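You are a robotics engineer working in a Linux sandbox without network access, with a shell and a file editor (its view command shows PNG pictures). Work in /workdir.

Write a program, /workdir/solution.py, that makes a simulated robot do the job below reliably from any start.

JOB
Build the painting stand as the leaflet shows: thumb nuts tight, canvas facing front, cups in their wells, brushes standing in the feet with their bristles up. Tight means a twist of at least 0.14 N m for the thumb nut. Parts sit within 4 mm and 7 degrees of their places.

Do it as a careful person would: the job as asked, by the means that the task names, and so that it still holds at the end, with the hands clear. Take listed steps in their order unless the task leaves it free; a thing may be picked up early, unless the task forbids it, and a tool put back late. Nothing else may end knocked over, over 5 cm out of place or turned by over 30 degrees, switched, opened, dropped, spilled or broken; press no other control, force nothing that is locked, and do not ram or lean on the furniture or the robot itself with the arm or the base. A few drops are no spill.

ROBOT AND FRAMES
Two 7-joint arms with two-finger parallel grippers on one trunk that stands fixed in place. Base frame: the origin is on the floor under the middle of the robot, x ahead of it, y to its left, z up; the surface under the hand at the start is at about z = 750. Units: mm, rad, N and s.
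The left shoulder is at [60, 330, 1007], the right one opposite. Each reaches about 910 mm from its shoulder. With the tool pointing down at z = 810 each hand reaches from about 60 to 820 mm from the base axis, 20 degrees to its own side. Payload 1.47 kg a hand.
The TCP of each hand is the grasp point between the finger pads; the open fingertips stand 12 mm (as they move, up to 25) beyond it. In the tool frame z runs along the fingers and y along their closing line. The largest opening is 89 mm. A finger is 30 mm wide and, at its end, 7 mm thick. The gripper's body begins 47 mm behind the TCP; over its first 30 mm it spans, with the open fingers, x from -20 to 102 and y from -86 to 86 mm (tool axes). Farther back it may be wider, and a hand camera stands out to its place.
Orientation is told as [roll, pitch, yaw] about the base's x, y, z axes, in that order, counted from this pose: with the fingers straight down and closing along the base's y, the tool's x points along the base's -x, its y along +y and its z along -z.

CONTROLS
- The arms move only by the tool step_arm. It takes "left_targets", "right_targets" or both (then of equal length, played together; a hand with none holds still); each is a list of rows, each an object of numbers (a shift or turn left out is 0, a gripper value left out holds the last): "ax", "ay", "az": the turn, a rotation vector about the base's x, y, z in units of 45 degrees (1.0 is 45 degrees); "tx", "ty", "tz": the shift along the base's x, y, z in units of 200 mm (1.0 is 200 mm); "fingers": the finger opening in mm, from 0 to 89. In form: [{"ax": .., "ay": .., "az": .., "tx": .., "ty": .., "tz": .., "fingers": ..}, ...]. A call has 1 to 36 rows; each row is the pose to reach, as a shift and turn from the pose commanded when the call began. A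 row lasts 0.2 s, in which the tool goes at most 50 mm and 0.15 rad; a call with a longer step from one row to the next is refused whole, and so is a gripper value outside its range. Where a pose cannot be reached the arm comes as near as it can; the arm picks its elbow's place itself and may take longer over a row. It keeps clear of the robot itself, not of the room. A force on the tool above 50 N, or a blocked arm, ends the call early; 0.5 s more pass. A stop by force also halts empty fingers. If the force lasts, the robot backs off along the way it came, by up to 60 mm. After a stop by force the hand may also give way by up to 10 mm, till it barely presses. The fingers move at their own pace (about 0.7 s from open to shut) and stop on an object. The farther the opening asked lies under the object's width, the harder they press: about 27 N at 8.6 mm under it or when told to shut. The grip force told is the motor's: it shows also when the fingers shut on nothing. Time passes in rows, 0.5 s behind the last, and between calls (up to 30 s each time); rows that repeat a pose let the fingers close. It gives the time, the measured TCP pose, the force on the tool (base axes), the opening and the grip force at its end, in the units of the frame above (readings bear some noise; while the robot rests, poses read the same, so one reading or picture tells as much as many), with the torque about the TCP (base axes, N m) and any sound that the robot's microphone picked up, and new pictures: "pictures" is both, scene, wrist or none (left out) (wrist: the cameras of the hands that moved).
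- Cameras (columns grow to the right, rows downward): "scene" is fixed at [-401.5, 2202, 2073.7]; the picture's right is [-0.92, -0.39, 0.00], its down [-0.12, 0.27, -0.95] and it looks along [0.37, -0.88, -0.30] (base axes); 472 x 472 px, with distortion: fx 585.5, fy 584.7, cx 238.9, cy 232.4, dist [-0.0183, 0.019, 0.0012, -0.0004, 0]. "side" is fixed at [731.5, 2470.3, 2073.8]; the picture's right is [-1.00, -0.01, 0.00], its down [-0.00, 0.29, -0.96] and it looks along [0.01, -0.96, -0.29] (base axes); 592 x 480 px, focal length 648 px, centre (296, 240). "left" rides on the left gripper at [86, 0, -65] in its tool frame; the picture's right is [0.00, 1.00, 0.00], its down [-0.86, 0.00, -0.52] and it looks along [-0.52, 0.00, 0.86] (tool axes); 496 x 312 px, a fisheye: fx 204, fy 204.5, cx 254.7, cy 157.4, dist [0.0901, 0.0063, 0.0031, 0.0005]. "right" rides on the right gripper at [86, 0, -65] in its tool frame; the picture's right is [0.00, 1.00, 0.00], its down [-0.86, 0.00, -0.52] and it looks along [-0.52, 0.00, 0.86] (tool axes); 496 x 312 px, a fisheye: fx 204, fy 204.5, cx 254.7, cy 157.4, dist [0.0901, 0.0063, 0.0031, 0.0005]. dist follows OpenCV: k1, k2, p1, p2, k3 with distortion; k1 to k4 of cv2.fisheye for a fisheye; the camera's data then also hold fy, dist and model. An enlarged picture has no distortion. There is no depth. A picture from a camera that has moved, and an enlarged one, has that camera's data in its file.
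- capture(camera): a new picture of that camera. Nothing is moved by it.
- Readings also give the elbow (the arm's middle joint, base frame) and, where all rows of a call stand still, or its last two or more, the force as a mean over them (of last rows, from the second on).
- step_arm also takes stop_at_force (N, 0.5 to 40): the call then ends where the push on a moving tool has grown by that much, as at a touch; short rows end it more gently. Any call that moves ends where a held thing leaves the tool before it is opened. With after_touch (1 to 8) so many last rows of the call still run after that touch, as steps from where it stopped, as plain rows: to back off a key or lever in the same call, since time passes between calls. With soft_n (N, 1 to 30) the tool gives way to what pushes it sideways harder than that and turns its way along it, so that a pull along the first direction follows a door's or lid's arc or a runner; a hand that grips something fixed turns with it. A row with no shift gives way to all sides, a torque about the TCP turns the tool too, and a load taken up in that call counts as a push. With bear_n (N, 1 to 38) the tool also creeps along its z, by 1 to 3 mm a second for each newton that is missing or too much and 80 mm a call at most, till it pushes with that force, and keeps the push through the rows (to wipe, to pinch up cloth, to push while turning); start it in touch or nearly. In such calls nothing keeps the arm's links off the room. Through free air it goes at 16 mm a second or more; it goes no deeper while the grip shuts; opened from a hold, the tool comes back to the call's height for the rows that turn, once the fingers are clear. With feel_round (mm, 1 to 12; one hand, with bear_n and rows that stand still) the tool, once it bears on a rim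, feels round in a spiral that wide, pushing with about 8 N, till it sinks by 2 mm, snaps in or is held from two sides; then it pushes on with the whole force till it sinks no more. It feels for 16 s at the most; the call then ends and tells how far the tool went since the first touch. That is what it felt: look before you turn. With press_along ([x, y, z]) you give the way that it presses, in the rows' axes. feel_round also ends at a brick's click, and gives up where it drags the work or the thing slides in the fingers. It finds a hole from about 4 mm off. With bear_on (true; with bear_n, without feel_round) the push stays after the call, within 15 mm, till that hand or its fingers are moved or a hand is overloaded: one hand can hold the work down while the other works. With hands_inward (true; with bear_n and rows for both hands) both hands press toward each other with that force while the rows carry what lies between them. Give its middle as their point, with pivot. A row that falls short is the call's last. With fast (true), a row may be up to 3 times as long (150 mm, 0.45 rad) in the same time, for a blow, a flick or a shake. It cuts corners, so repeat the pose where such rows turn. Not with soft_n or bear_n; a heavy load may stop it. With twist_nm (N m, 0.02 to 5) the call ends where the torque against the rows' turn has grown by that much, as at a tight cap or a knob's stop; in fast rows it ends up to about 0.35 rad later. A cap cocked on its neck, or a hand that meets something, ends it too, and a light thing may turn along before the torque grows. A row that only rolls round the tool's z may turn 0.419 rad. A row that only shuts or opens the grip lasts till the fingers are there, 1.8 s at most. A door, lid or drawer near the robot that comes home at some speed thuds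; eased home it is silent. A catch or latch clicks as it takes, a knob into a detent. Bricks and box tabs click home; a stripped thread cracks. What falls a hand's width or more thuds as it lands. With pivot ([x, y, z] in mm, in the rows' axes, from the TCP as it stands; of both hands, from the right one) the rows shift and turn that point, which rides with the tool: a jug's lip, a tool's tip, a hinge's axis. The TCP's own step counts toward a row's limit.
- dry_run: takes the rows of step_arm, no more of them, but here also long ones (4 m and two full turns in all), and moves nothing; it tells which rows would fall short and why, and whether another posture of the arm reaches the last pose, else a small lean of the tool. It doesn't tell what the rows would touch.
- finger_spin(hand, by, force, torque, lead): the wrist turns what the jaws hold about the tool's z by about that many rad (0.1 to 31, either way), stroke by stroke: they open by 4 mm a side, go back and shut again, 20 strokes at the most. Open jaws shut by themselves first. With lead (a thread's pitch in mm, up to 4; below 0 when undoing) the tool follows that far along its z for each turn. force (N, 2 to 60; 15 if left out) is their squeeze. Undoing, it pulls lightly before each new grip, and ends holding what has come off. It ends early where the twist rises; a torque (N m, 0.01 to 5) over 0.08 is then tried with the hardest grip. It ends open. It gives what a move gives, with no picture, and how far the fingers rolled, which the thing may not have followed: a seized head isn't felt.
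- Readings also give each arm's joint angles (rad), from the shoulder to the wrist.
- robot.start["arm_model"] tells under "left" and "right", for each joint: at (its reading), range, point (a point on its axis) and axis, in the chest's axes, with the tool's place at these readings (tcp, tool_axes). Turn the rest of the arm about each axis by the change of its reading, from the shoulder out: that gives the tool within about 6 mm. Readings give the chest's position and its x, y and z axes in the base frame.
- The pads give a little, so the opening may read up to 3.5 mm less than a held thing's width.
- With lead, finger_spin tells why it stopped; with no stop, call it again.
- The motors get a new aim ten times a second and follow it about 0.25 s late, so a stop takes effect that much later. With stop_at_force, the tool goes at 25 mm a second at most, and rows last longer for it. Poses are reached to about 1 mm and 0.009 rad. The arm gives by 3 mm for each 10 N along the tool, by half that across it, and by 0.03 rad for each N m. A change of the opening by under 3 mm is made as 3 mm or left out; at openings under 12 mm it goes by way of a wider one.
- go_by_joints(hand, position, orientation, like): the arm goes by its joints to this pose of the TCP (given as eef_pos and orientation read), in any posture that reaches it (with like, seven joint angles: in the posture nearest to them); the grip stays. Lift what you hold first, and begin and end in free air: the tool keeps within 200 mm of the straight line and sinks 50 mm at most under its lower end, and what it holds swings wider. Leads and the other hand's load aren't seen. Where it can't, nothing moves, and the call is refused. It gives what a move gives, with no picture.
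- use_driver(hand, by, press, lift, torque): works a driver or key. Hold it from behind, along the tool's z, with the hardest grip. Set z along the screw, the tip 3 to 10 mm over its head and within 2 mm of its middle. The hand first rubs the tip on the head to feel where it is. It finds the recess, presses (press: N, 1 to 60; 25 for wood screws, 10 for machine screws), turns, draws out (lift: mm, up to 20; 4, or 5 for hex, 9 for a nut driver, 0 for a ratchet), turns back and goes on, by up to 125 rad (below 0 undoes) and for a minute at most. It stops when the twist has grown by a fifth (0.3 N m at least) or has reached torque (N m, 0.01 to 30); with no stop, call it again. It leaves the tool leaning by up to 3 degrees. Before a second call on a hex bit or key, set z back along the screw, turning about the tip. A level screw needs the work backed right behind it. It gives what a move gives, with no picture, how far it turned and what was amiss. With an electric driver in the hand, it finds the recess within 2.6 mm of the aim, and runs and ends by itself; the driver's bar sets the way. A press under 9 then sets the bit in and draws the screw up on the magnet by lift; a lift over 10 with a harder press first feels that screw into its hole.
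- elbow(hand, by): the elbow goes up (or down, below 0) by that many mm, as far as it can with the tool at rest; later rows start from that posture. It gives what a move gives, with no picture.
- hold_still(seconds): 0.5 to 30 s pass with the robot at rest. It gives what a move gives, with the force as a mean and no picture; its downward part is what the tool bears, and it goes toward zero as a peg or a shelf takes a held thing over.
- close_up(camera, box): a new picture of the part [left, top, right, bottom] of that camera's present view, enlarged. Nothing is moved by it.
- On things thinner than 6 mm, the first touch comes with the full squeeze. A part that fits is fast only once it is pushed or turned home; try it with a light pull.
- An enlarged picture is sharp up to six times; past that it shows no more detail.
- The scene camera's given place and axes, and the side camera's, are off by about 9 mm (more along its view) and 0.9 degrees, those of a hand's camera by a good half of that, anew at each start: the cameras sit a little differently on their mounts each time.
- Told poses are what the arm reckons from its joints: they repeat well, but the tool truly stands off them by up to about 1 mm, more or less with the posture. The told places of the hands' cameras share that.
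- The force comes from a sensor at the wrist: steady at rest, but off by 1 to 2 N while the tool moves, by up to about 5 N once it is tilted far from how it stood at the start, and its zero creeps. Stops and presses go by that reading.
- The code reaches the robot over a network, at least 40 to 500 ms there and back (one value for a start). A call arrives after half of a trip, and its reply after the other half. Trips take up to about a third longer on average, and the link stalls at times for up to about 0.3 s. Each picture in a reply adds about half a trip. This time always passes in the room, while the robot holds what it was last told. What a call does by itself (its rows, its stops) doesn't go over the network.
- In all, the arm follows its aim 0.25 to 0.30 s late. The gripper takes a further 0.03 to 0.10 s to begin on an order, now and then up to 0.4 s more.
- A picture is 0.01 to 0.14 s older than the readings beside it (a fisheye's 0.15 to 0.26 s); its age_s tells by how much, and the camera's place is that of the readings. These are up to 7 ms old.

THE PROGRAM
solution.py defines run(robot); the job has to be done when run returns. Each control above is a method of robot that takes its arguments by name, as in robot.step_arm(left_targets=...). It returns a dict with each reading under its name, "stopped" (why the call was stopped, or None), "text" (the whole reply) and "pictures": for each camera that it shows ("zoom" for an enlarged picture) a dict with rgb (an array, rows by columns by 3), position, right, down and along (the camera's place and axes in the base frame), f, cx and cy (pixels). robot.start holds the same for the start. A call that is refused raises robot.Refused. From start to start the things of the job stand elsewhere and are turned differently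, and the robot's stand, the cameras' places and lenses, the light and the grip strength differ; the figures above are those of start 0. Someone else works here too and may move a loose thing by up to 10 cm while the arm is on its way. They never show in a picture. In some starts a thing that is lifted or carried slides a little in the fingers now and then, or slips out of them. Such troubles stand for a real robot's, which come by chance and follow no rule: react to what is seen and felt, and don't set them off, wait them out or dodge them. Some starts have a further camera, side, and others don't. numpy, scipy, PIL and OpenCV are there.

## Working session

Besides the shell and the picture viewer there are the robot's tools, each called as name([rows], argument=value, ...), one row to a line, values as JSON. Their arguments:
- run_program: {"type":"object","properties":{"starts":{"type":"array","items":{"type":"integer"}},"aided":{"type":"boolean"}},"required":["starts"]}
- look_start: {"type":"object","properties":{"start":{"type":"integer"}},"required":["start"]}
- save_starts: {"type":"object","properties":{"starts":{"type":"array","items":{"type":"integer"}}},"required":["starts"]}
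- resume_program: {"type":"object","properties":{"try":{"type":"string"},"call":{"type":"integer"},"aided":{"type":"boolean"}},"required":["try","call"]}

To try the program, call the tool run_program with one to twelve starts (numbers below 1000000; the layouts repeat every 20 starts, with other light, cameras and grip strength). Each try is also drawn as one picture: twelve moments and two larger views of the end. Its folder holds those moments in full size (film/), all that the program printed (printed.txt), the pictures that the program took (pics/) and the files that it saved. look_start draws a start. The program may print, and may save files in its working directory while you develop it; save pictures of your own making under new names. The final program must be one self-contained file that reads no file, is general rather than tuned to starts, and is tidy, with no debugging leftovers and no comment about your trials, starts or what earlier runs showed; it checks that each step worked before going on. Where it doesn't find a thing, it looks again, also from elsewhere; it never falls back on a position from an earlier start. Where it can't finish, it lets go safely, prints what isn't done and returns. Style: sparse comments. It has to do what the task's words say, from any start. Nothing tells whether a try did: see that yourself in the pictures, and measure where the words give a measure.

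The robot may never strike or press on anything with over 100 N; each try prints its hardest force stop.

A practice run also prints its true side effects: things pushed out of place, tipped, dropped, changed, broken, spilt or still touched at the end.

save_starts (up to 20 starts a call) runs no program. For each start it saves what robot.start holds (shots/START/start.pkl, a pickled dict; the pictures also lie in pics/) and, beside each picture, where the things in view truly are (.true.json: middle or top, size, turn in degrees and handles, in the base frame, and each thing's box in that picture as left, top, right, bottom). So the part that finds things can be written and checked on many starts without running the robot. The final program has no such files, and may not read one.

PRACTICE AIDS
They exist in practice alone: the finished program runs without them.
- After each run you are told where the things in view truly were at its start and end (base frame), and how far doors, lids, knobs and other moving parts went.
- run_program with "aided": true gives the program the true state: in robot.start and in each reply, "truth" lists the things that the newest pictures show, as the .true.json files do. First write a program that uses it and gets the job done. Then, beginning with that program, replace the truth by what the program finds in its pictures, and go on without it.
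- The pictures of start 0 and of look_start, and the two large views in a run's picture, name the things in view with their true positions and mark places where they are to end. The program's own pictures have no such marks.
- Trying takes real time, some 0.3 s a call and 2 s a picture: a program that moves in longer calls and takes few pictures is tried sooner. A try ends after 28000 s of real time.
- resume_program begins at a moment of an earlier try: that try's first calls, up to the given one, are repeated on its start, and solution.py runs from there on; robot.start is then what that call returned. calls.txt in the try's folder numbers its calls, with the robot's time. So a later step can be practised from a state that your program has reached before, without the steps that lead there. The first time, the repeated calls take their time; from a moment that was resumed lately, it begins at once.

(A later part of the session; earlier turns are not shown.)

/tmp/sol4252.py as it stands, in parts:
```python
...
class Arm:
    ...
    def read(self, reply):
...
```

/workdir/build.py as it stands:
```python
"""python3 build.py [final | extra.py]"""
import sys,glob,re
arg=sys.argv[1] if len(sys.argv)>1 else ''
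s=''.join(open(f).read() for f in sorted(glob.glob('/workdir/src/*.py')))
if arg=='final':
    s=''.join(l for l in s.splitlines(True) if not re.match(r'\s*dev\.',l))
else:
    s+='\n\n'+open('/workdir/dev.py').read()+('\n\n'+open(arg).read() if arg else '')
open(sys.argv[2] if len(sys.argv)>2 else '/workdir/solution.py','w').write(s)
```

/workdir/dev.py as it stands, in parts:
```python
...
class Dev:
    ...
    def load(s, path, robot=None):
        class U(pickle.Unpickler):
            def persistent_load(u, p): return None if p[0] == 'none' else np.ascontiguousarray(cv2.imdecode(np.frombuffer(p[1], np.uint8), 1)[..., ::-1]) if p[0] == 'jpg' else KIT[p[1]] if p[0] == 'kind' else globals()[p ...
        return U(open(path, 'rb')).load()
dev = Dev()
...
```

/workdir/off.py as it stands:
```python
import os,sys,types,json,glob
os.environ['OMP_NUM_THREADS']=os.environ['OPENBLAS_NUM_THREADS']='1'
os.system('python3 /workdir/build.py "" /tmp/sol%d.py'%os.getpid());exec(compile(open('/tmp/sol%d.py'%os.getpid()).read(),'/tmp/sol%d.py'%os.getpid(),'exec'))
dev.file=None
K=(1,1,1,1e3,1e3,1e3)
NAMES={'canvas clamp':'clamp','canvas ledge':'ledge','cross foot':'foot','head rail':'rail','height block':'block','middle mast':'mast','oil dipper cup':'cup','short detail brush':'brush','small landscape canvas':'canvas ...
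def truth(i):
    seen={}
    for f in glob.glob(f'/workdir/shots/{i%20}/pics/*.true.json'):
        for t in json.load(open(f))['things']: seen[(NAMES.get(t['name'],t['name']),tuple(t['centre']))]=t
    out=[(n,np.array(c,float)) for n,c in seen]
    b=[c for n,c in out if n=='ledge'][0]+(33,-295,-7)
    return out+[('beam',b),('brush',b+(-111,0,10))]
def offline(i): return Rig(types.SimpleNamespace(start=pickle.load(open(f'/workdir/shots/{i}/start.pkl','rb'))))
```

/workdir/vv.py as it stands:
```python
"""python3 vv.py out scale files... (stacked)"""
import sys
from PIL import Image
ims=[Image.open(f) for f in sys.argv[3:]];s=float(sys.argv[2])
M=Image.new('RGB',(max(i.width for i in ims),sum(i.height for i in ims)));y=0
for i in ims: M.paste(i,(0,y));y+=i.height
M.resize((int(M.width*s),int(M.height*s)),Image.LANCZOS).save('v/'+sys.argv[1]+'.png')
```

run_program(starts=[3,6,8,11])

```text
start 3: the program ran to its end; ended at 1713 s after 1304 calls; force stops 0; side effects: none; picture: runs/016_start3/film.png
truly, at the start (base frame, mm): upright post middle [642.0, 359.0, 775.0], turned -101.0 degrees; canvas ledge middle [492.0, 365.0, 769.0], turned -90.0 degrees; canvas clamp middle [574.0, -180.0, 769.0], turned -90.0 degrees; head rail middle [355.0, 387.0, 756.0], turned 101.0 degrees; oil dipper cup middle [620.0, -315.0, 776.0], turned -90.0 degrees; middle mast middle [561.0, 360.0, 773.0], turned 0.0 degrees; cross foot middle [517.0, -180.0, 775.0], turned 0.0 degrees; height block middle [417.0, -349.0, 777.0], turned -21.0 degrees; short detail brush middle [638.0, 70.0, 772.0], turned 180.0 degrees; thick washer middle [420.0, -105.0, 771.0], turned -90.0 degrees; cross foot middle [469.0, -180.0, 775.0], turned 0.0 degrees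; upright post middle [602.0, 359.0, 775.0], turned -101.0 degrees; height block middle [355.0, -345.0, 765.0], turned -126.0 degrees; thick washer middle [420.0, -160.0, 771.0], turned -90.0 degrees; small landscape canvas middle [638.0, -180.0, 812.0], turned -90.0 degrees; oil dipper cup middle [550.0, -315.0, 776.0], turned -90.0 degrees
truly, at the end (base frame, mm): upright post middle [524.0, 4.0, 879.0], turned -1.0 degrees; canvas ledge middle [519.0, 70.0, 831.0], turned -91.0 degrees; canvas clamp middle [512.0, 70.0, 932.0], turned -91.0 degrees; head rail middle [525.0, 70.0, 974.0], turned 89.0 degrees; oil dipper cup middle [518.0, -32.0, 844.0], turned 106.0 degrees; middle mast middle [525.0, 70.0, 888.0], turned -91.0 degrees; cross foot middle [524.0, -30.0, 775.0], turned -91.0 degrees; height block middle [526.0, 136.0, 809.0], turned 179.0 degrees; short detail brush middle [460.0, -29.0, 832.0], turned -59.0 degrees; thick washer middle [505.0, -129.0, 764.0], turned -86.0 degrees; cross foot middle [526.0, 170.0, 775.0], turned -90.0 degrees; upright post middle [526.0, 136.0, 879.0], turned 88.0 degrees; height block middle [524.0, 4.0, 809.0], turned 179.0 degrees; thick washer middle [485.0, -210.0, 764.0], turned -95.0 degrees; small landscape canvas middle [508.0, 69.0, 880.0], turned -91.0 degrees; oil dipper cup middle [520.0, 172.0, 844.0], turned -120.0 degrees
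left washer: the washer has slid too far in the fingers
left washer: the washer has slid too far in the fingers
left washer: the washer can not be gripped where it lies
right washer: the washer can not be gripped where it lies
right washer: the washer can not be gripped where it lies
right washer: the washer can not be gripped where it lies
right nut: no loose nut is to be found
right nut: no loose nut is to be found
right nut: no loose nut is to be found
Not done: left washer, right washer, right nut.

start 6: the program ran to its end; ended at 2309 s after 1409 calls; force stops 0; side effects: mini mast is still touched; picture: runs/016_start6/film.png
truly, at the start (base frame, mm): upright post middle [542.0, 309.0, 775.0], turned -86.0 degrees; canvas ledge middle [392.0, 315.0, 769.0], turned -90.0 degrees; canvas clamp middle [474.0, -230.0, 769.0], turned -90.0 degrees; head rail middle [283.0, 342.0, 766.0], turned 112.0 degrees; oil dipper cup middle [520.0, -365.0, 776.0], turned -90.0 degrees; middle mast middle [461.0, 310.0, 773.0], turned 0.0 degrees; cross foot middle [417.0, -230.0, 775.0], turned 0.0 degrees; height block middle [264.0, -271.0, 765.0], turned 49.0 degrees; short detail brush middle [538.0, 20.0, 772.0], turned 180.0 degrees; thick washer middle [320.0, -155.0, 771.0], turned -90.0 degrees; cross foot middle [369.0, -230.0, 775.0], turned 0.0 degrees; upright post middle [502.0, 309.0, 775.0], turned -86.0 degrees; height block middle [297.0, -405.0, 777.0], turned 74.0 degrees; thick washer middle [320.0, -210.0, 771.0], turned -90.0 degrees; small landscape canvas middle [538.0, -230.0, 812.0], turned -90.0 degrees; oil dipper cup middle [450.0, -365.0, 776.0], turned -90.0 degrees
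truly, at the end (base frame, mm): upright post middle [424.0, -46.0, 879.0], turned -2.0 degrees; canvas ledge middle [420.0, 20.0, 831.0], turned -91.0 degrees; canvas clamp middle [413.0, 20.0, 932.0], turned -91.0 degrees; head rail middle [426.0, 20.0, 974.0], turned 89.0 degrees; oil dipper cup middle [418.0, -82.0, 844.0], turned 131.0 degrees; middle mast middle [216.0, 108.0, 756.0], turned -130.0 degrees; cross foot middle [425.0, 120.0, 775.0], turned -90.0 degrees; height block middle [424.0, -46.0, 809.0], turned 88.0 degrees; short detail brush middle [361.0, 120.0, 832.0], turned 15.0 degrees; thick washer middle [445.0, -179.0, 764.0], turned -82.0 degrees; cross foot middle [424.0, -80.0, 775.0], turned -90.0 degrees; upright post middle [426.0, 86.0, 879.0], turned -90.0 degrees; height block middle [426.0, 86.0, 809.0], turned -92.0 degrees; thick washer middle [363.0, 200.0, 764.0], turned -99.0 degrees; small landscape canvas middle [409.0, 21.0, 880.0], turned -91.0 degrees; oil dipper cup middle [420.0, 122.0, 844.0], turned -3.0 degrees
left post: the left arm was stopped on its way
right post: the right arm was stopped on its way
left block: the block lies askew
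left block: the block lies askew
mast: the mast is not where it was
mast: the mast does not sit in its place
mast: no loose mast is to be found
left washer: the washer has slid too far in the fingers
left washer: the washer has slid too far in the fingers
left washer: the washer can not be gripped where it lies
right washer: the washer can not be gripped where it lies
right washer: the washer can not be gripped where it lies
right washer: the washer can not be gripped where it lies
left brush: the fingers met something on their way to the brush
left brush: the fingers met something on their way to the brush
right brush: the fingers met something on their way to the brush
right brush: the fingers met something on their way to the brush
Not done: mast, left washer, right washer.

start 8: the program ran to its end; ended at 2483 s after 1595 calls; force stops 0; side effects: none; picture: runs/016_start8/film.png
truly, at the start (base frame, mm): upright post middle [642.0, 209.0, 775.0], turned -86.0 degrees; canvas ledge middle [492.0, 215.0, 769.0], turned -90.0 degrees; canvas clamp middle [574.0, -330.0, 769.0], turned -90.0 degrees; head rail middle [374.0, 190.0, 766.0], turned 129.0 degrees; oil dipper cup middle [605.0, -450.0, 776.0], turned -179.0 degrees; middle mast middle [561.0, 210.0, 773.0], turned 0.0 degrees; cross foot middle [572.0, -563.0, 763.0], turned -99.0 degrees; height block middle [485.0, -470.0, 777.0], turned -90.0 degrees; short detail brush middle [638.0, -80.0, 772.0], turned 180.0 degrees; thick washer middle [420.0, -255.0, 771.0], turned -90.0 degrees; cross foot middle [469.0, -330.0, 775.0], turned 0.0 degrees; upright post middle [602.0, 209.0, 775.0], turned -86.0 degrees; height block middle [369.0, -482.0, 765.0], turned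 80.0 degrees; thick washer middle [420.0, -310.0, 771.0], turned -90.0 degrees; small landscape canvas middle [638.0, -330.0, 812.0], turned -90.0 degrees; oil dipper cup middle [550.0, -465.0, 776.0], turned -90.0 degrees
truly, at the end (base frame, mm): upright post middle [524.0, -146.0, 879.0], turned 0.0 degrees; canvas ledge middle [519.0, -80.0, 831.0], turned -90.0 degrees; canvas clamp middle [512.0, -80.0, 845.0], turned -90.0 degrees; head rail middle [524.0, -81.0, 974.0], turned 90.0 degrees; oil dipper cup middle [605.0, -450.0, 776.0], turned -179.0 degrees; middle mast middle [448.0, 256.0, 766.0], turned 0.0 degrees; cross foot middle [525.0, 20.0, 775.0], turned -90.0 degrees; height block middle [525.0, -14.0, 809.0], turned 180.0 degrees; short detail brush middle [484.0, -321.0, 766.0], turned -179.0 degrees; thick washer middle [426.0, 81.0, 764.0], turned -98.0 degrees; cross foot middle [525.0, -180.0, 775.0], turned -90.0 degrees; upright post middle [525.0, -15.0, 879.0], turned -90.0 degrees; height block middle [525.0, -147.0, 809.0], turned 180.0 degrees; thick washer middle [425.0, 159.0, 764.0], turned -92.0 degrees; small landscape canvas middle [638.0, -330.0, 812.0], turned -90.0 degrees; oil dipper cup middle [550.0, -465.0, 776.0], turned -90.0 degrees
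right block: the fingers met something on their way to the block
right block: the right arm was stopped on its way
ledge: the ledge is not between the fingers
ledge: no loose ledge is to be found
ledge: no loose ledge is to be found
clamp: the clamp does not sit in its place
clamp: no loose clamp is to be found
clamp: no loose clamp is to be found
mast: the mast has slid too far in the fingers
mast: the mast has slid too far in the fingers
mast: the fingers did not close on the mast as they should
left washer: the washer has slid too far in the fingers
left washer: the washer has slid too far in the fingers
left washer: the washer can not be gripped where it lies
right washer: the washer can not be gripped where it lies
right washer: the washer can not be gripped where it lies
right washer: the washer can not be gripped where it lies
right brush: the right brush does not go in
right brush: the brush can not be gripped where it lies
right brush: the brush can not be gripped where it lies
Not done: ledge, canvas, clamp, mast, left washer, right washer, left cup, right cup, right brush.

start 11: the program ran to its end; ended at 1612 s after 938 calls; force stops 0; side effects: none; picture: runs/016_start11/film.png
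truly, at the start (base frame, mm): upright post middle [542.0, 359.0, 775.0], turned -89.0 degrees; canvas ledge middle [392.0, 365.0, 769.0], turned -90.0 degrees; canvas clamp middle [474.0, -180.0, 769.0], turned -90.0 degrees; head rail middle [268.0, 344.0, 763.0], turned 103.0 degrees; oil dipper cup middle [507.0, -327.0, 776.0], turned -56.0 degrees; middle mast middle [461.0, 360.0, 773.0], turned 0.0 degrees; cross foot middle [417.0, -180.0, 775.0], turned 0.0 degrees; height block middle [400.0, -345.0, 777.0], turned 21.0 degrees; short detail brush middle [538.0, 70.0, 772.0], turned 180.0 degrees; thick washer middle [320.0, -105.0, 771.0], turned -90.0 degrees; cross foot middle [369.0, -180.0, 775.0], turned 0.0 degrees; upright post middle [502.0, 359.0, 775.0], turned -89.0 degrees; height block middle [270.0, -214.0, 770.0], turned 91.0 degrees; thick washer middle [320.0, -160.0, 771.0], turned -90.0 degrees; small landscape canvas middle [538.0, -180.0, 812.0], turned -90.0 degrees; oil dipper cup middle [450.0, -315.0, 776.0], turned -90.0 degrees
truly, at the end (base frame, mm): upright post middle [425.0, 136.0, 879.0], turned 90.0 degrees; canvas ledge middle [420.0, 70.0, 831.0], turned -91.0 degrees; canvas clamp middle [413.0, 71.0, 932.0], turned -91.0 degrees; head rail middle [425.0, 70.0, 974.0], turned 89.0 degrees; oil dipper cup middle [419.0, -32.0, 844.0], turned 168.0 degrees; middle mast middle [425.0, 70.0, 888.0], turned -90.0 degrees; cross foot middle [425.0, 170.0, 775.0], turned -90.0 degrees; height block middle [425.0, 4.0, 809.0], turned 89.0 degrees; short detail brush middle [538.0, 70.0, 772.0], turned 180.0 degrees; thick washer middle [446.0, -129.0, 764.0], turned -84.0 degrees; cross foot middle [424.0, -30.0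, 775.0], turned -90.0 degrees; upright post middle [425.0, 4.0, 879.0], turned -2.0 degrees; height block middle [425.0, 136.0, 809.0], turned 89.0 degrees; thick washer middle [445.0, -210.0, 764.0], turned -94.0 degrees; small landscape canvas middle [408.0, 71.0, 880.0], turned -90.0 degrees; oil dipper cup middle [420.0, 172.0, 844.0], turned -92.0 degrees
left washer: the washer has slid too far in the fingers
left washer: the washer has slid too far in the fingers
left washer: the washer can not be gripped where it lies
right washer: the washer can not be gripped where it lies
right washer: the washer can not be gripped where it lies
right washer: the washer can not be gripped where it lies
right brush: the left arm finds no free way
right brush: the left arm finds no free way
right brush: the left arm finds no free way
Not parked: the left arm finds no free way.
Not done: left washer, right washer, right brush.
```

```bash
cd /workdir && python3 sm.py 16 | cut -c1-420
```

```text
016_start3:
 #133 left foot: L m m m m d0.1 ok
 #189 right foot: R m m m d19.4 w19.1 d18.8 m m m d19.0 w18.7 d18.3 m m m d19.3 w18.9 d18.4 m m m d19.0 w11.1 d2.3 w2.1 d2.1 m m m d2.9 ok
 #361 left post: L m unwatched m d0.8 ok
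 #391 right post: L m m d0.3 ok
 #427 left block: R m m m m d-0.0 ok
 #476 right block: R m m m m d-0.1 ok
 #527 ledge: L m m m m d0.4 ok
 #585 canvas: R m m m m d0.4 ok
 #643 clamp: R m m m m d-9.9~ ok
 #703 rail: L m m d-0.3 ok
 #743 mast: L m m.70 m.71 m.71 d-2.7 after[0.0 0.6 -5.7|13 6 -15]0.95
 #790 left washer: L m <#807 left washer the washer has slid too far in the fingers> m set L m <#836 left washer the washer has slid too far in the fingers> m set <#850 left washer the washer can not be gripped where it lies> <#850 STOPPED the left washer could not be built in: the washer can not be gripped where it lies>
 #850 right washer: inspect <#859 right washer the washer can not be gripped where it lies> inspect <#865 right washer the washer can not be gripped where it lies> inspect <#871 right washer the washer can not be gripped where it lies> <#871 STOPPED the right washer could not be built in: the washer can not be gripped where it lies>
 #871 left nut: L m m d0.8 spun(None 3.53 38.40]) spun(the twist at the wrist rose to the torque asked for 1.14 38.) ok
 #910 right nut: <#985 right nut no loose nut is to be found> <#1063 right nut no loose nut is to be found> <#1141 right nut no loose nut is to be found> <#1141 STOPPED the right nut could not be built in: no loose nut is to be found>
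 #1141 left cup: L take0.71 m m.61 m.67 m.59 d0.5 ok
 #1193 right cup: R take0.75 m m m d0.6 ok
 #1237 left brush: L m unwatched m d-10.2 after[0.2 0.2 -2.0|-2 -2 -0]0.80
 #1268 right brush: R m unwatched m d-5.7 ok
  end #1301 1708s cpu333
016_start6:
 #82 left foot: L m m m d19.6 w8.7 d0.6 ok
 #133 right foot: L m m m d0.1 ok
 #178 left post: L <#191 left post the left arm was stopped on its way> search inspect L m m d24.4 w-0.1 d-0.1 after[0.3 -0.2 0.7|2 1 15]0.67
 #253 right post: R <#267 right post the right arm was stopped on its way> search inspect L take0.60 m.16 m.58 m.68 m.68 d19.7 w19.7 d19.4 m m m d-2.0 after[0.2 -0.2 1.7|-2 -0 9]0.89
 #359 left block: R take0.33 <#367 left block the block lies askew> inspect search R take0.32 <#395 left block the block lies askew> inspect R m m m d0.0 after[1.6 0.2 0.1|9 -10 1]0.96
 #441 right block: R m m m d0.1 ok
 #484 ledge: L m m.50 m.51 m.59 d-1.4 ok
 #542 canvas: R m unwatched m m m d0.3 ok
 #585 clamp: R m m d-9.4~ ok
 #624 rail: R m m m m d-0.1 ok
 #681 mast: L take0.19 <#687 mast the mast is not where it was> search L m m.61 m.59 m d-12.1~ after[0.5 1.1 -0.9|3 24 1]0.22 after[0.5 0.0 0.0|-7 -6 -5]0.18 <#763 mast the mast does not sit in its place> inspect search <#964 mast no loose mast is to be found> <#964 STOPPED the mast could not be built in: no loose mast is to be found>
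 #964 left washer: L m <#981 left washer the washer has slid too far in the fingers> m set L m <#1009 left washer the washer has slid too far in the fingers> m set <#1023 left washer the washer can not be gripped where it lies> <#1023 STOPPED the left washer could not be built in: the washer can not be gripped where it lies>
 #1023 right washer: inspect <#1031 right washer the washer can not be gripped where it lies> inspect <#1038 right washer the washer can not be gripped where it lies> inspect <#1046 right washer the washer can not be gripped where it lies> <#1046 STOPPED the right washer could not be built in: the washer can not be gripped where it lies>
 #1046 left nut: L m m m d0.9 spun(None 2.31 39.20 , -0.6]) spun(the twist at the wrist rose to the torque asked for -0.28 38) after[0.1 0.1 1.0|-12 5 -1354]0.93
 #1089 right nut: L m m m d0.6 spun(None 2.74 41.20 0.5]) spun(the twist at the wrist rose to the torque asked for -0.26 40) after[-1.1 -0.8 1.6|-14 -10 55]0.87
 #1131 left cup: inspect inspect R take0.74 m.69 m.65 m.62 d0.6 ok
 #1188 right cup: R take0.70 m m.70 m m d0.6 ok
 #1240 left brush: L DOWNSTOP <#1250 left brush the fingers met something on their way to the brush> inspect L take0.67 DOWNSTOP <#1266 left brush the fingers met something on their way to the brush> inspect R m m d-4.9 after[-0.0 -0.2 -2.3|2 4 -1]0.86
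 #1314 right brush: R take0.71 DOWNSTOP <#1324 right brush the fingers met something on their way to the brush> inspect R take0.71 DOWNSTOP <#1351 right brush the fingers met something on their way to the brush> inspect R m m d-4.9 after[-0.2 0.1 2.2|6 4 0]0.80
  end #1405 2298s cpu460
016_start8:
 #92 left foot: R m m m m d12.0 w0.8 d0.1 after[0.0 -0.1 0.1|-31 -2 1]0.97
 #150 right foot: R m m m d0.0 ok
 #197 left post: L m m d0.3 after[0.1 -0.2 0.1|2 -1 4]0.67
 #235 right post: L m m m m d0.1 ok
 #284 left block: R m m d-0.7 ok
 #322 right block: R DOWNSTOP <#333 right block the fingers met something on their way to the block> inspect R <#350 right block the right arm was stopped on its way> search R m m m m d-0.7 after[1.1 -0.1 0.1|-6 -4 -33]0.87
 #419 ledge: L m m m m <#467 ledge the ledge is not between the fingers> search <#645 ledge no loose ledge is to be found> <#722 ledge no loose ledge is to be found> <#722 STOPPED the ledge could not be built in: no loose ledge is to be found>
 #722 canvas: <#722 STOPPED skipped>
 #722 clamp: R m m m m d-11.3~ after[-2.9 -1.1 -15.2|-41 -24 -14]0.21 after[0.4 0.4 -15.6|-14 -103 11]0.21 <#785 clamp the clamp does not sit in its place> inspect search inspect search <#997 clamp no loose clamp is to be found> <#1074 clamp no loose clamp is to be found> <#1074 STOPPED the clamp could not be built in: no loose clamp is to be found>
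 #1074 rail: R m m m d0.2 ok
 #1120 mast: L m <#1136 mast the mast has slid too far in the fingers> m set L m <#1166 mast the mast has slid too far in the fingers> m set R <#1194 mast the fingers did not close on the mast as they should> <#1195 STOPPED the mast could not be built in: the fingers did not close on the mast as they should>
 #1195 left washer: L m <#1215 left washer the washer has slid too far in the fingers> m set R m <#1244 left washer the washer has slid too far in the fingers> m set <#1258 left washer the washer can not be gripped where it lies> <#1258 STOPPED the left washer could not be built in: the washer can not be gripped where it lies>
 #1258 right washer: inspect <#1266 right washer the washer can not be gripped where it lies> inspect <#1272 right washer the washer can not be gripped where it lies> inspect <#1278 right washer the washer can not be gripped where it lies> <#1278 STOPPED the right washer could not be built in: the washer can not be gripped where it lies>
 #1278 left nut: inspect R m m m m d0.5 spun(None 2.94 38.40 [0.4, -0.1, 0.1]) spun(the twist at the wrist rose to the torque asked for 0.25 38.) after[1.6 -2.5 3.2|7 10 -923]0.91 ok
 #1339 right nut: R-DETOUR m set R m m m d1.0 spun(None 4.59 40.70 .1, -0.2]) spun(the twist at the wrist rose to the torque asked for 2.00 40.) after[-0.1 -0.9 1.4|-12 -21 -1415]0.91
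 #1402 left cup: <#1402 STOPPED skipped>
 #1402 right cup: <#1402 STOPPED skipped>
 #1402 left brush: L m m.61 m.62 d5.6 w5.3 d4.8 m m m d4.7 after[0.1 -0.5 -4.2|10 9 -0]0.80
 #1477 right brush: R m unwatched m m m d14.4 w14.6 d14.6 m m m d14.9 w14.9 d14.9 m d13.9 w14.1 d13.8 m m m d14.6 w14.5 d14.4 m m m <#1572 right brush the right brush does not go in> m set <#1587 right brush the brush can not be gripped where it lies> inspect <#1593 right brush the brush can not be gripped where it lies> <#1593 STOPPED the right brush could not be built in: the brush can not be gripped where it lies>
  end #1593 2474s cpu583
016_start11:
 #84 left foot: L m m m d8.7 w1.1 d1.1 ok
 #135 right foot: L m m m m d10.9 w0.2 d-0.6 ok
 #192 left post: L m unwatched m m m d-0.2 ok
 #231 right post: L m m m m d0.1 ok
 #279 left block: L m m d0.3 after[0.7 1.3 0.0|6 -2 -1]0.93
 #316 right block: R m m d-0.5 ok
 #353 ledge: L m m m m d-0.2 ok
 #410 canvas: R m unwatched m m m d-0.6 ok
 #454 clamp: R m m m m d-5.7 ok
 #510 rail: R m m m m d-0.0 ok
 #567 mast: L m m m m d-7.0 after[0.4 0.2 -5.4|-5 -4 -21]0.74
 #620 left washer: L m <#637 left washer the washer has slid too far in the fingers> m set L m <#665 left washer the washer has slid too far in the fingers> m set <#679 left washer the washer can not be gripped where it lies> <#679 STOPPED the left washer could not be built in: the washer can not be gripped where it lies>
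 #679 right washer: inspect <#689 right washer the washer can not be gripped where it lies> inspect <#696 right washer the washer can not be gripped where it lies> inspect <#703 right washer the washer can not be gripped where it lies> <#703 STOPPED the right washer could not be built in: the washer can not be gripped where it lies>
 #703 left nut: L m m m d0.9 spun(None 2.93 38.40 0.7, -0.5]) spun(the twist at the wrist rose to the torque asked for 0.43 38.) ok
 #747 right nut: L m m m m d0.5 spun(None 2.06 40.70 -0.4]) spun(the twist at the wrist rose to the torque asked for 0.46 40.) after[-0.0 -1.1 1.8|-27 -17 85]0.89
 #796 left cup: inspect inspect L take0.71 m m.58 m.68 d0.0 ok
 #853 right cup: R take0.77 m m.65 m.70 d0.4 ok
 #898 left brush: L m unwatched m m m d-4.6 after[-0.1 1.4 -3.1|-12 -8 -1]0.87
 #938 right brush: R <#938 right brush the left arm finds no free way> R <#938 right brush the left arm finds no free way> L <#938 right brush the left arm finds no free way> <#938 STOPPED the right brush could not be built in: the left arm finds no free way>
  end #938 1611s cpu295
```

```bash
cd /workdir
f(){ sed -n "/===== $2/,/===== $3/p" runs/016_start$1/log.txt | cut -c1-${4:-250}; }; f 3 clamp rail | tail -4; f 3 'left washer' 'right washer' | head -12;  f 6 mast 'left washer' | sed -n '4,22p'; grep -c found runs/016_start3/log.txt; grep "found nut\|found cup" runs/016_start3/log.txt
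```

```text
[691 737s c98] off [ 0.25 -0.95  0.04 -0.16 -0.96  0.55] [-3.84 -0.39 -3.13]
[695 753s c98] descent False left -9.89 [-0.4 -0.9  3.7] [-0.04  0.09  0.01]
[703 758s c99] after clamp [ 0.1   0.17 -0.14  1.94 -8.48 -4.73] [0.97] [0.86, 0.85, 0.73, 0.97, 0.73] [-12.71   0.13 169.72]
[703 758s c99] ===== rail
[790 870s c109] ===== left washer
[790 870s c110] plan washer left direct cost 4.44 tip [ 0. -0. -6.] w 20.00 pick z [ 0.  0. -1.] put z [ 0.  0. -1.] x [ 0. -1. -0.]
[797 882s c110] take washer [ 0.82 -0.64 -0.02 -0.12 -0.05  0.  ] 0.85
[800 886s c110] down None [-0.34  0.01  0.24 -0.3   3.19 -2.58] [-0.1  0.5 -0.2]
[801 887s c110] gripped 18.90 [-0.1  0.5 -0.3] [-0.1  -0.01  0.  ]
[802 888s c110] lifted None 18.90 [ 0.1  0.5 -0.2] [-0.09  0.01 -0.02]
[807 892s c111] measure [0.81, 0.81] washer [-0.7 -0.  -0.2  2.3 -0.2 -0. ] 0.81 clamp [ 0.6 -3.2  0.1  7.3 -0.2 -3.4] 0.93 mast [ 0.6 -3.3 -0.   5.3 -2.4 -5.4] 0.32 post [ 0.6 -3.2  0.3  6.2 -0.4 -2.2] 0.68 rail [ 0.6 -3.8 -0.   6.  -0.8 -5.3] 0.95 
[807 892s c111] TROUBLE left washer the washer has slid too far in the fingers
[814 899s c111] measure [0.82, 0.82] washer [  0.3  -0.5   0.4 -11.9  -6.3   0. ] 0.82 
[822 909s c111] set down [ -0.02  -0.6   -6.    -0.    -0.   -18.63] 0.77
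[822 909s c112] plan washer left direct cost 4.45 tip [ 0.  0. -6.] w 20.00 pick z [ 0. -0. -1.] put z [ 0.  0. -1.] x [ 0. -1. -0.]
[826 913s c112] take washer [ 0.81 -0.87 -0.22 -0.25 -0.05  0.1 ] 0.85
[687 894s c130] TROUBLE mast the mast is not where it was
[687 894s c130] search mast [459.54 311.22 762.12]
[705 915s c132] found mast [453.9  311.49 773.11] [ 1.  0. -0.] 0.99 inf True True
[705 915s c133] plan mast left direct cost 8.04 tip [  6.   0. 104.] w 20.00 pick z [ 0.01 -0.26 -0.97] put z [ 0.97  0.   -0.26] x [-0.26 -0.   -0.97]
[709 923s c133] take mast [ 2.4  -0.64 -0.01 -0.04 -0.01  0.64] 0.96
[712 929s c133] down None [ 0.02  0.29 -0.64 -3.22  1.83 -0.03] [ 0.1  0.2 -0.6]
[713 930s c133] gripped 20.00 [-0.1  0.2 -0.8] [-0.09 -0.02 -0.01]
[714 931s c133] lifted None 20.00 [-0.1  0.  -1.1] [-0.03 -0.03  0.01]
[719 938s c134] measure [0.73, 0.73] mast [ 0.1  0.  -0.2 -0.1  5.7 -0. ] 0.73 clamp [ 0. -0.  0.  0.  0.  0.] 0.00 canvas [0. 0. 0. 0. 0. 0.] 0.00 post [ 0. -0.  0.  0.  0.  0.] 0.00 rail [ 0. -0.  0.  0.  0.  0.] 0.00 post [0. 0. 0. 0. 0. 0.] 0.00 
[723 945s c134] watched True [ 457.3  -12.4 1035. ] [-0.49  0.49 -0.72]
[728 948s c135] measure [0.24, 0.24, 0.61] mast [  4.7  -0.1   1.1   0.  -31.6  -0.1] 0.61 clamp [ 1.2  0.3  0.4 -0.2  1.8 -2.3] 0.78 canvas [ 1.   0.3  0.6 -0.9  1.6 -2.5] 0.00 post [ 1.   0.2  0.5 -0.8  1.6 -1.2] 0.71 rail [ 1.4  0.5  0.7 -1.   0.1
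[728 948s c135] off [-6.52 -0.39 -0.71] [-1.68 29.15 -2.91]
[733 951s c136] measure [0.57, 0.59, 0.59] mast [-0.9  0.  -0.3  0.4 -0.4  0.6] 0.59 clamp [-0.1 -0.5 -0.   0.8 -0.3 -0.1] 0.75 canvas [-0.1 -0.5 -0.   0.7 -0.1 -0.1] 0.00 post [-0.1 -0.5  0.   0.7 -0.1  0.1] 0.68 rail [-0.1 -0.5 -0.1  0.7  0.1  0.1]
[733 951s c136] off [ 0.26 -1.17  0.25] [-2.88  3.51 -3.37]
[738 955s c137] measure [0.47, 0.47, 0.73] mast [  42.2   -0.     8.8   -0.4 -381.2   -1.1] 0.73 clamp [-0.8  0.5 -0.5 -0.4 -1.1  2.5] 0.76 canvas [-0.7  0.5 -0.5 -0.3 -1.2  1.7] 0.00 post [-0.8  0.5 -0.5 -0.2 -1.2  1.6] 0.68 rail [-0.8  0.6 -0.5 -0.
[738 955s c137] off [-88.7   -0.09 -17.7 ] [ -2.21 384.67  -0.79]
[743 980s c137] descent False left -12.08 [-2.1  0.4  0.1] [-0.06 -0.03 -0.07]
[751 985s c139] after mast [ 0.49  1.06 -0.94  2.94 24.5   0.6 ] [0.18, 0.22, 0.14] [0.69, 0.88, 0.83, 0.82, 0.76, 0.88, 0.73] [ -0.7   -0.33 120.3 ]
[763 1004s c141] after mast [ 0.5   0.01  0.01 -6.75 -6.   -5.16] [0.18, 0.18, 0.18] [0.73, 0.95, 0.47, 0.91, 0.66, 0.79, 0.78] [ -0.7   -0.33 120.3 ]
22
[94 99s c33] found nut [ 405.99 -240.9   769.49] [ 0. -0.  1.] 0.90 0.20 True True
[94 99s c33] found cup [ 620.14 -315.12  776.  ] [-0.  0.  1.] 0.80 0.17 True True
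[94 99s c33] found cup [ 549.95 -315.27  775.99] [-0.  0.  1.] 0.84 0.22 True True
```

```bash
cd /workdir && ls runs/016_start6/d0[67][0-9][0-9]* | tr '\n' ' ' | sed 's/runs.016_start6.//g'; python3 -c "
from PIL import Image
print(Image.open('runs/016_start3/film.png').size)"
```

```text
d0601_measure.jpg d0613_measure.jpg d0624_after.jpg d0631_take.jpg d0642_measure.jpg d0655_measure.jpg d0663_measure.jpg d0671_measure.jpg d0681_after.jpg d0687_take.jpg d0709_take.jpg d0719_measure.jpg d0728_measure.jpg d0733_measure.jpg d0738_measure.jpg d0751_after.jpg d0763_after.jpg d0771_inspect.jpg (1280, 1000)
```

```bash
cd /workdir && python3 vv.py a 0.62 runs/016_start6/d0728_measure.jpg runs/016_start6/d0738_measure.jpg; sed -n '/#738/,/#744/p' runs/016_start6/texts.txt | grep -v "right_\|chest\|joint\|elbow" | cut -c1-200 | head -40
```

```text
#738 close_up {'camera': 'right', 'box': [170, 86, 317, 233]}

#739 step_arm {}
clock: 958.3
left_eef_pos: [405.3, 21.9, 1223.2]
left_orientation: [-0.009, -0.892, 0.007]
left_wrist_force: [-0.6, 0.6, -0.6]
left_ft_torque: [-0.05, -0.13, -0.07]
left_width: 20.0
left_grip_force: 21.4
#740 hold_still {'seconds': 0.5}
clock: 959.5
left_eef_pos: [405.4, 22.0, 1223.2]
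left_orientation: [-0.009, -0.894, 0.007]
left_wrist_force: [-0.5, 0.8, -0.7]
left_mean force: [-0.65, 0.76, -0.66]
left_ft_torque: [-0.07, -0.12, -0.09]
left_width: 20.0
left_grip_force: 21.4
#741 step_arm {'stop_at_force': 5}
clock: 969.8
left_eef_pos: [405.6, 21.7, 1077.5]
left_orientation: [-0.009, -0.894, 0.007]
left_wrist_force: [-0.7, 0.8, -0.6]
left_ft_torque: [-0.08, -0.13, -0.1]
left_width: 20.0
left_grip_force: 21.1
#742 step_arm {'stop_at_force': 5}
clock: 978.5
left_eef_pos: [404.6, 21.6, 1003.7]
left_orientation: [-0.009, -0.892, 0.007]
left_wrist_force: [-2.1, 0.6, 1.1]
left_ft_torque: [-0.05, 0.03, -0.07]
left_width: 20.0
left_grip_force: 22.1
#743 step_arm {'stop_at_force': 5}
clock: 980.2
left_eef_pos: [404.7, 22.2, 999.9]
left_orientation: [-0.009, -0.892, 0.007]
left_wrist_force: [-2.1, 0.4, 0.1]
```

View /workdir/v/a.png

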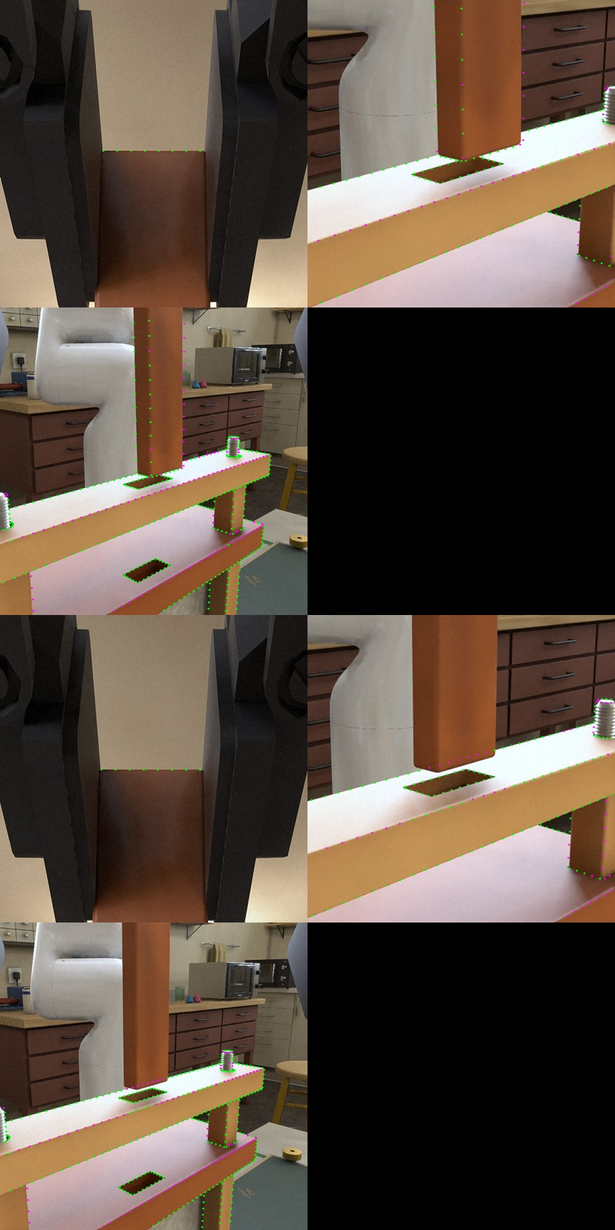

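```bash
cd /workdir && cat > t_see.py <<'E'
exec(open('off.py').read())
rig,sights=dev.load(sys.argv[1])
sc=float(sys.argv[2]); idx=[int(a) for a in sys.argv[3:]] or range(len(sights))
rows=[np.vstack([np.hstack([s[c*2+r].rgb for c in range(3)]) for r in range(2)])[::-1,::-1] for k,s in enumerate(sights) if s and k in idx]
M=np.vstack([np.hstack(rows[i:i+2]+[np.zeros_like(rows[0])]*(len(rows)>1 and len(rows[i:i+2])==1)) for i in range(0,len(rows),2)])
Image.fromarray(M).resize((int(M.shape[1]*sc),int(M.shape[0]*sc)),Image.LANCZOS).save('v/a.png')
E
ls runs/016_start3/k*survey* | head -4 | tr '\n' ' '; python3 t_see.py $(ls runs/016_start3/k*survey* | head -1) 0.45; for s in 6 8 11; do grep "found nut" runs/016_start$s/log.txt | head -2; done
```

```text
runs/016_start3/k0094_survey.pkl runs/016_start3/k0110_survey.pkl runs/016_start3/k0133_survey.pkl runs/016_start3/k0946_survey.pkl [82 90s c40] found nut [ 315.22 -279.13  769.61] [-0. -0.  1.] 0.88 0.32 True True
[82 90s c40] found nut [320.78 460.64 769.52] [-0.05  0.07  1.  ] 0.92 0.16 False True
[92 107s c38] found nut [ 401.14 -397.17  769.46] [0. 0. 1.] 0.84 0.16 True True
[92 107s c38] found nut [403.55 340.67 769.46] [ 0. -0.  1.] 0.78 0.19 True False
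[84 99s c38] found nut [ 323.27 -250.39  769.21] [-0. -0.  1.] 0.89 0.27 True True
[84 99s c38] found nut [306.65 500.89 769.21] [0. 0. 1.] 0.88 0.10 True True
```

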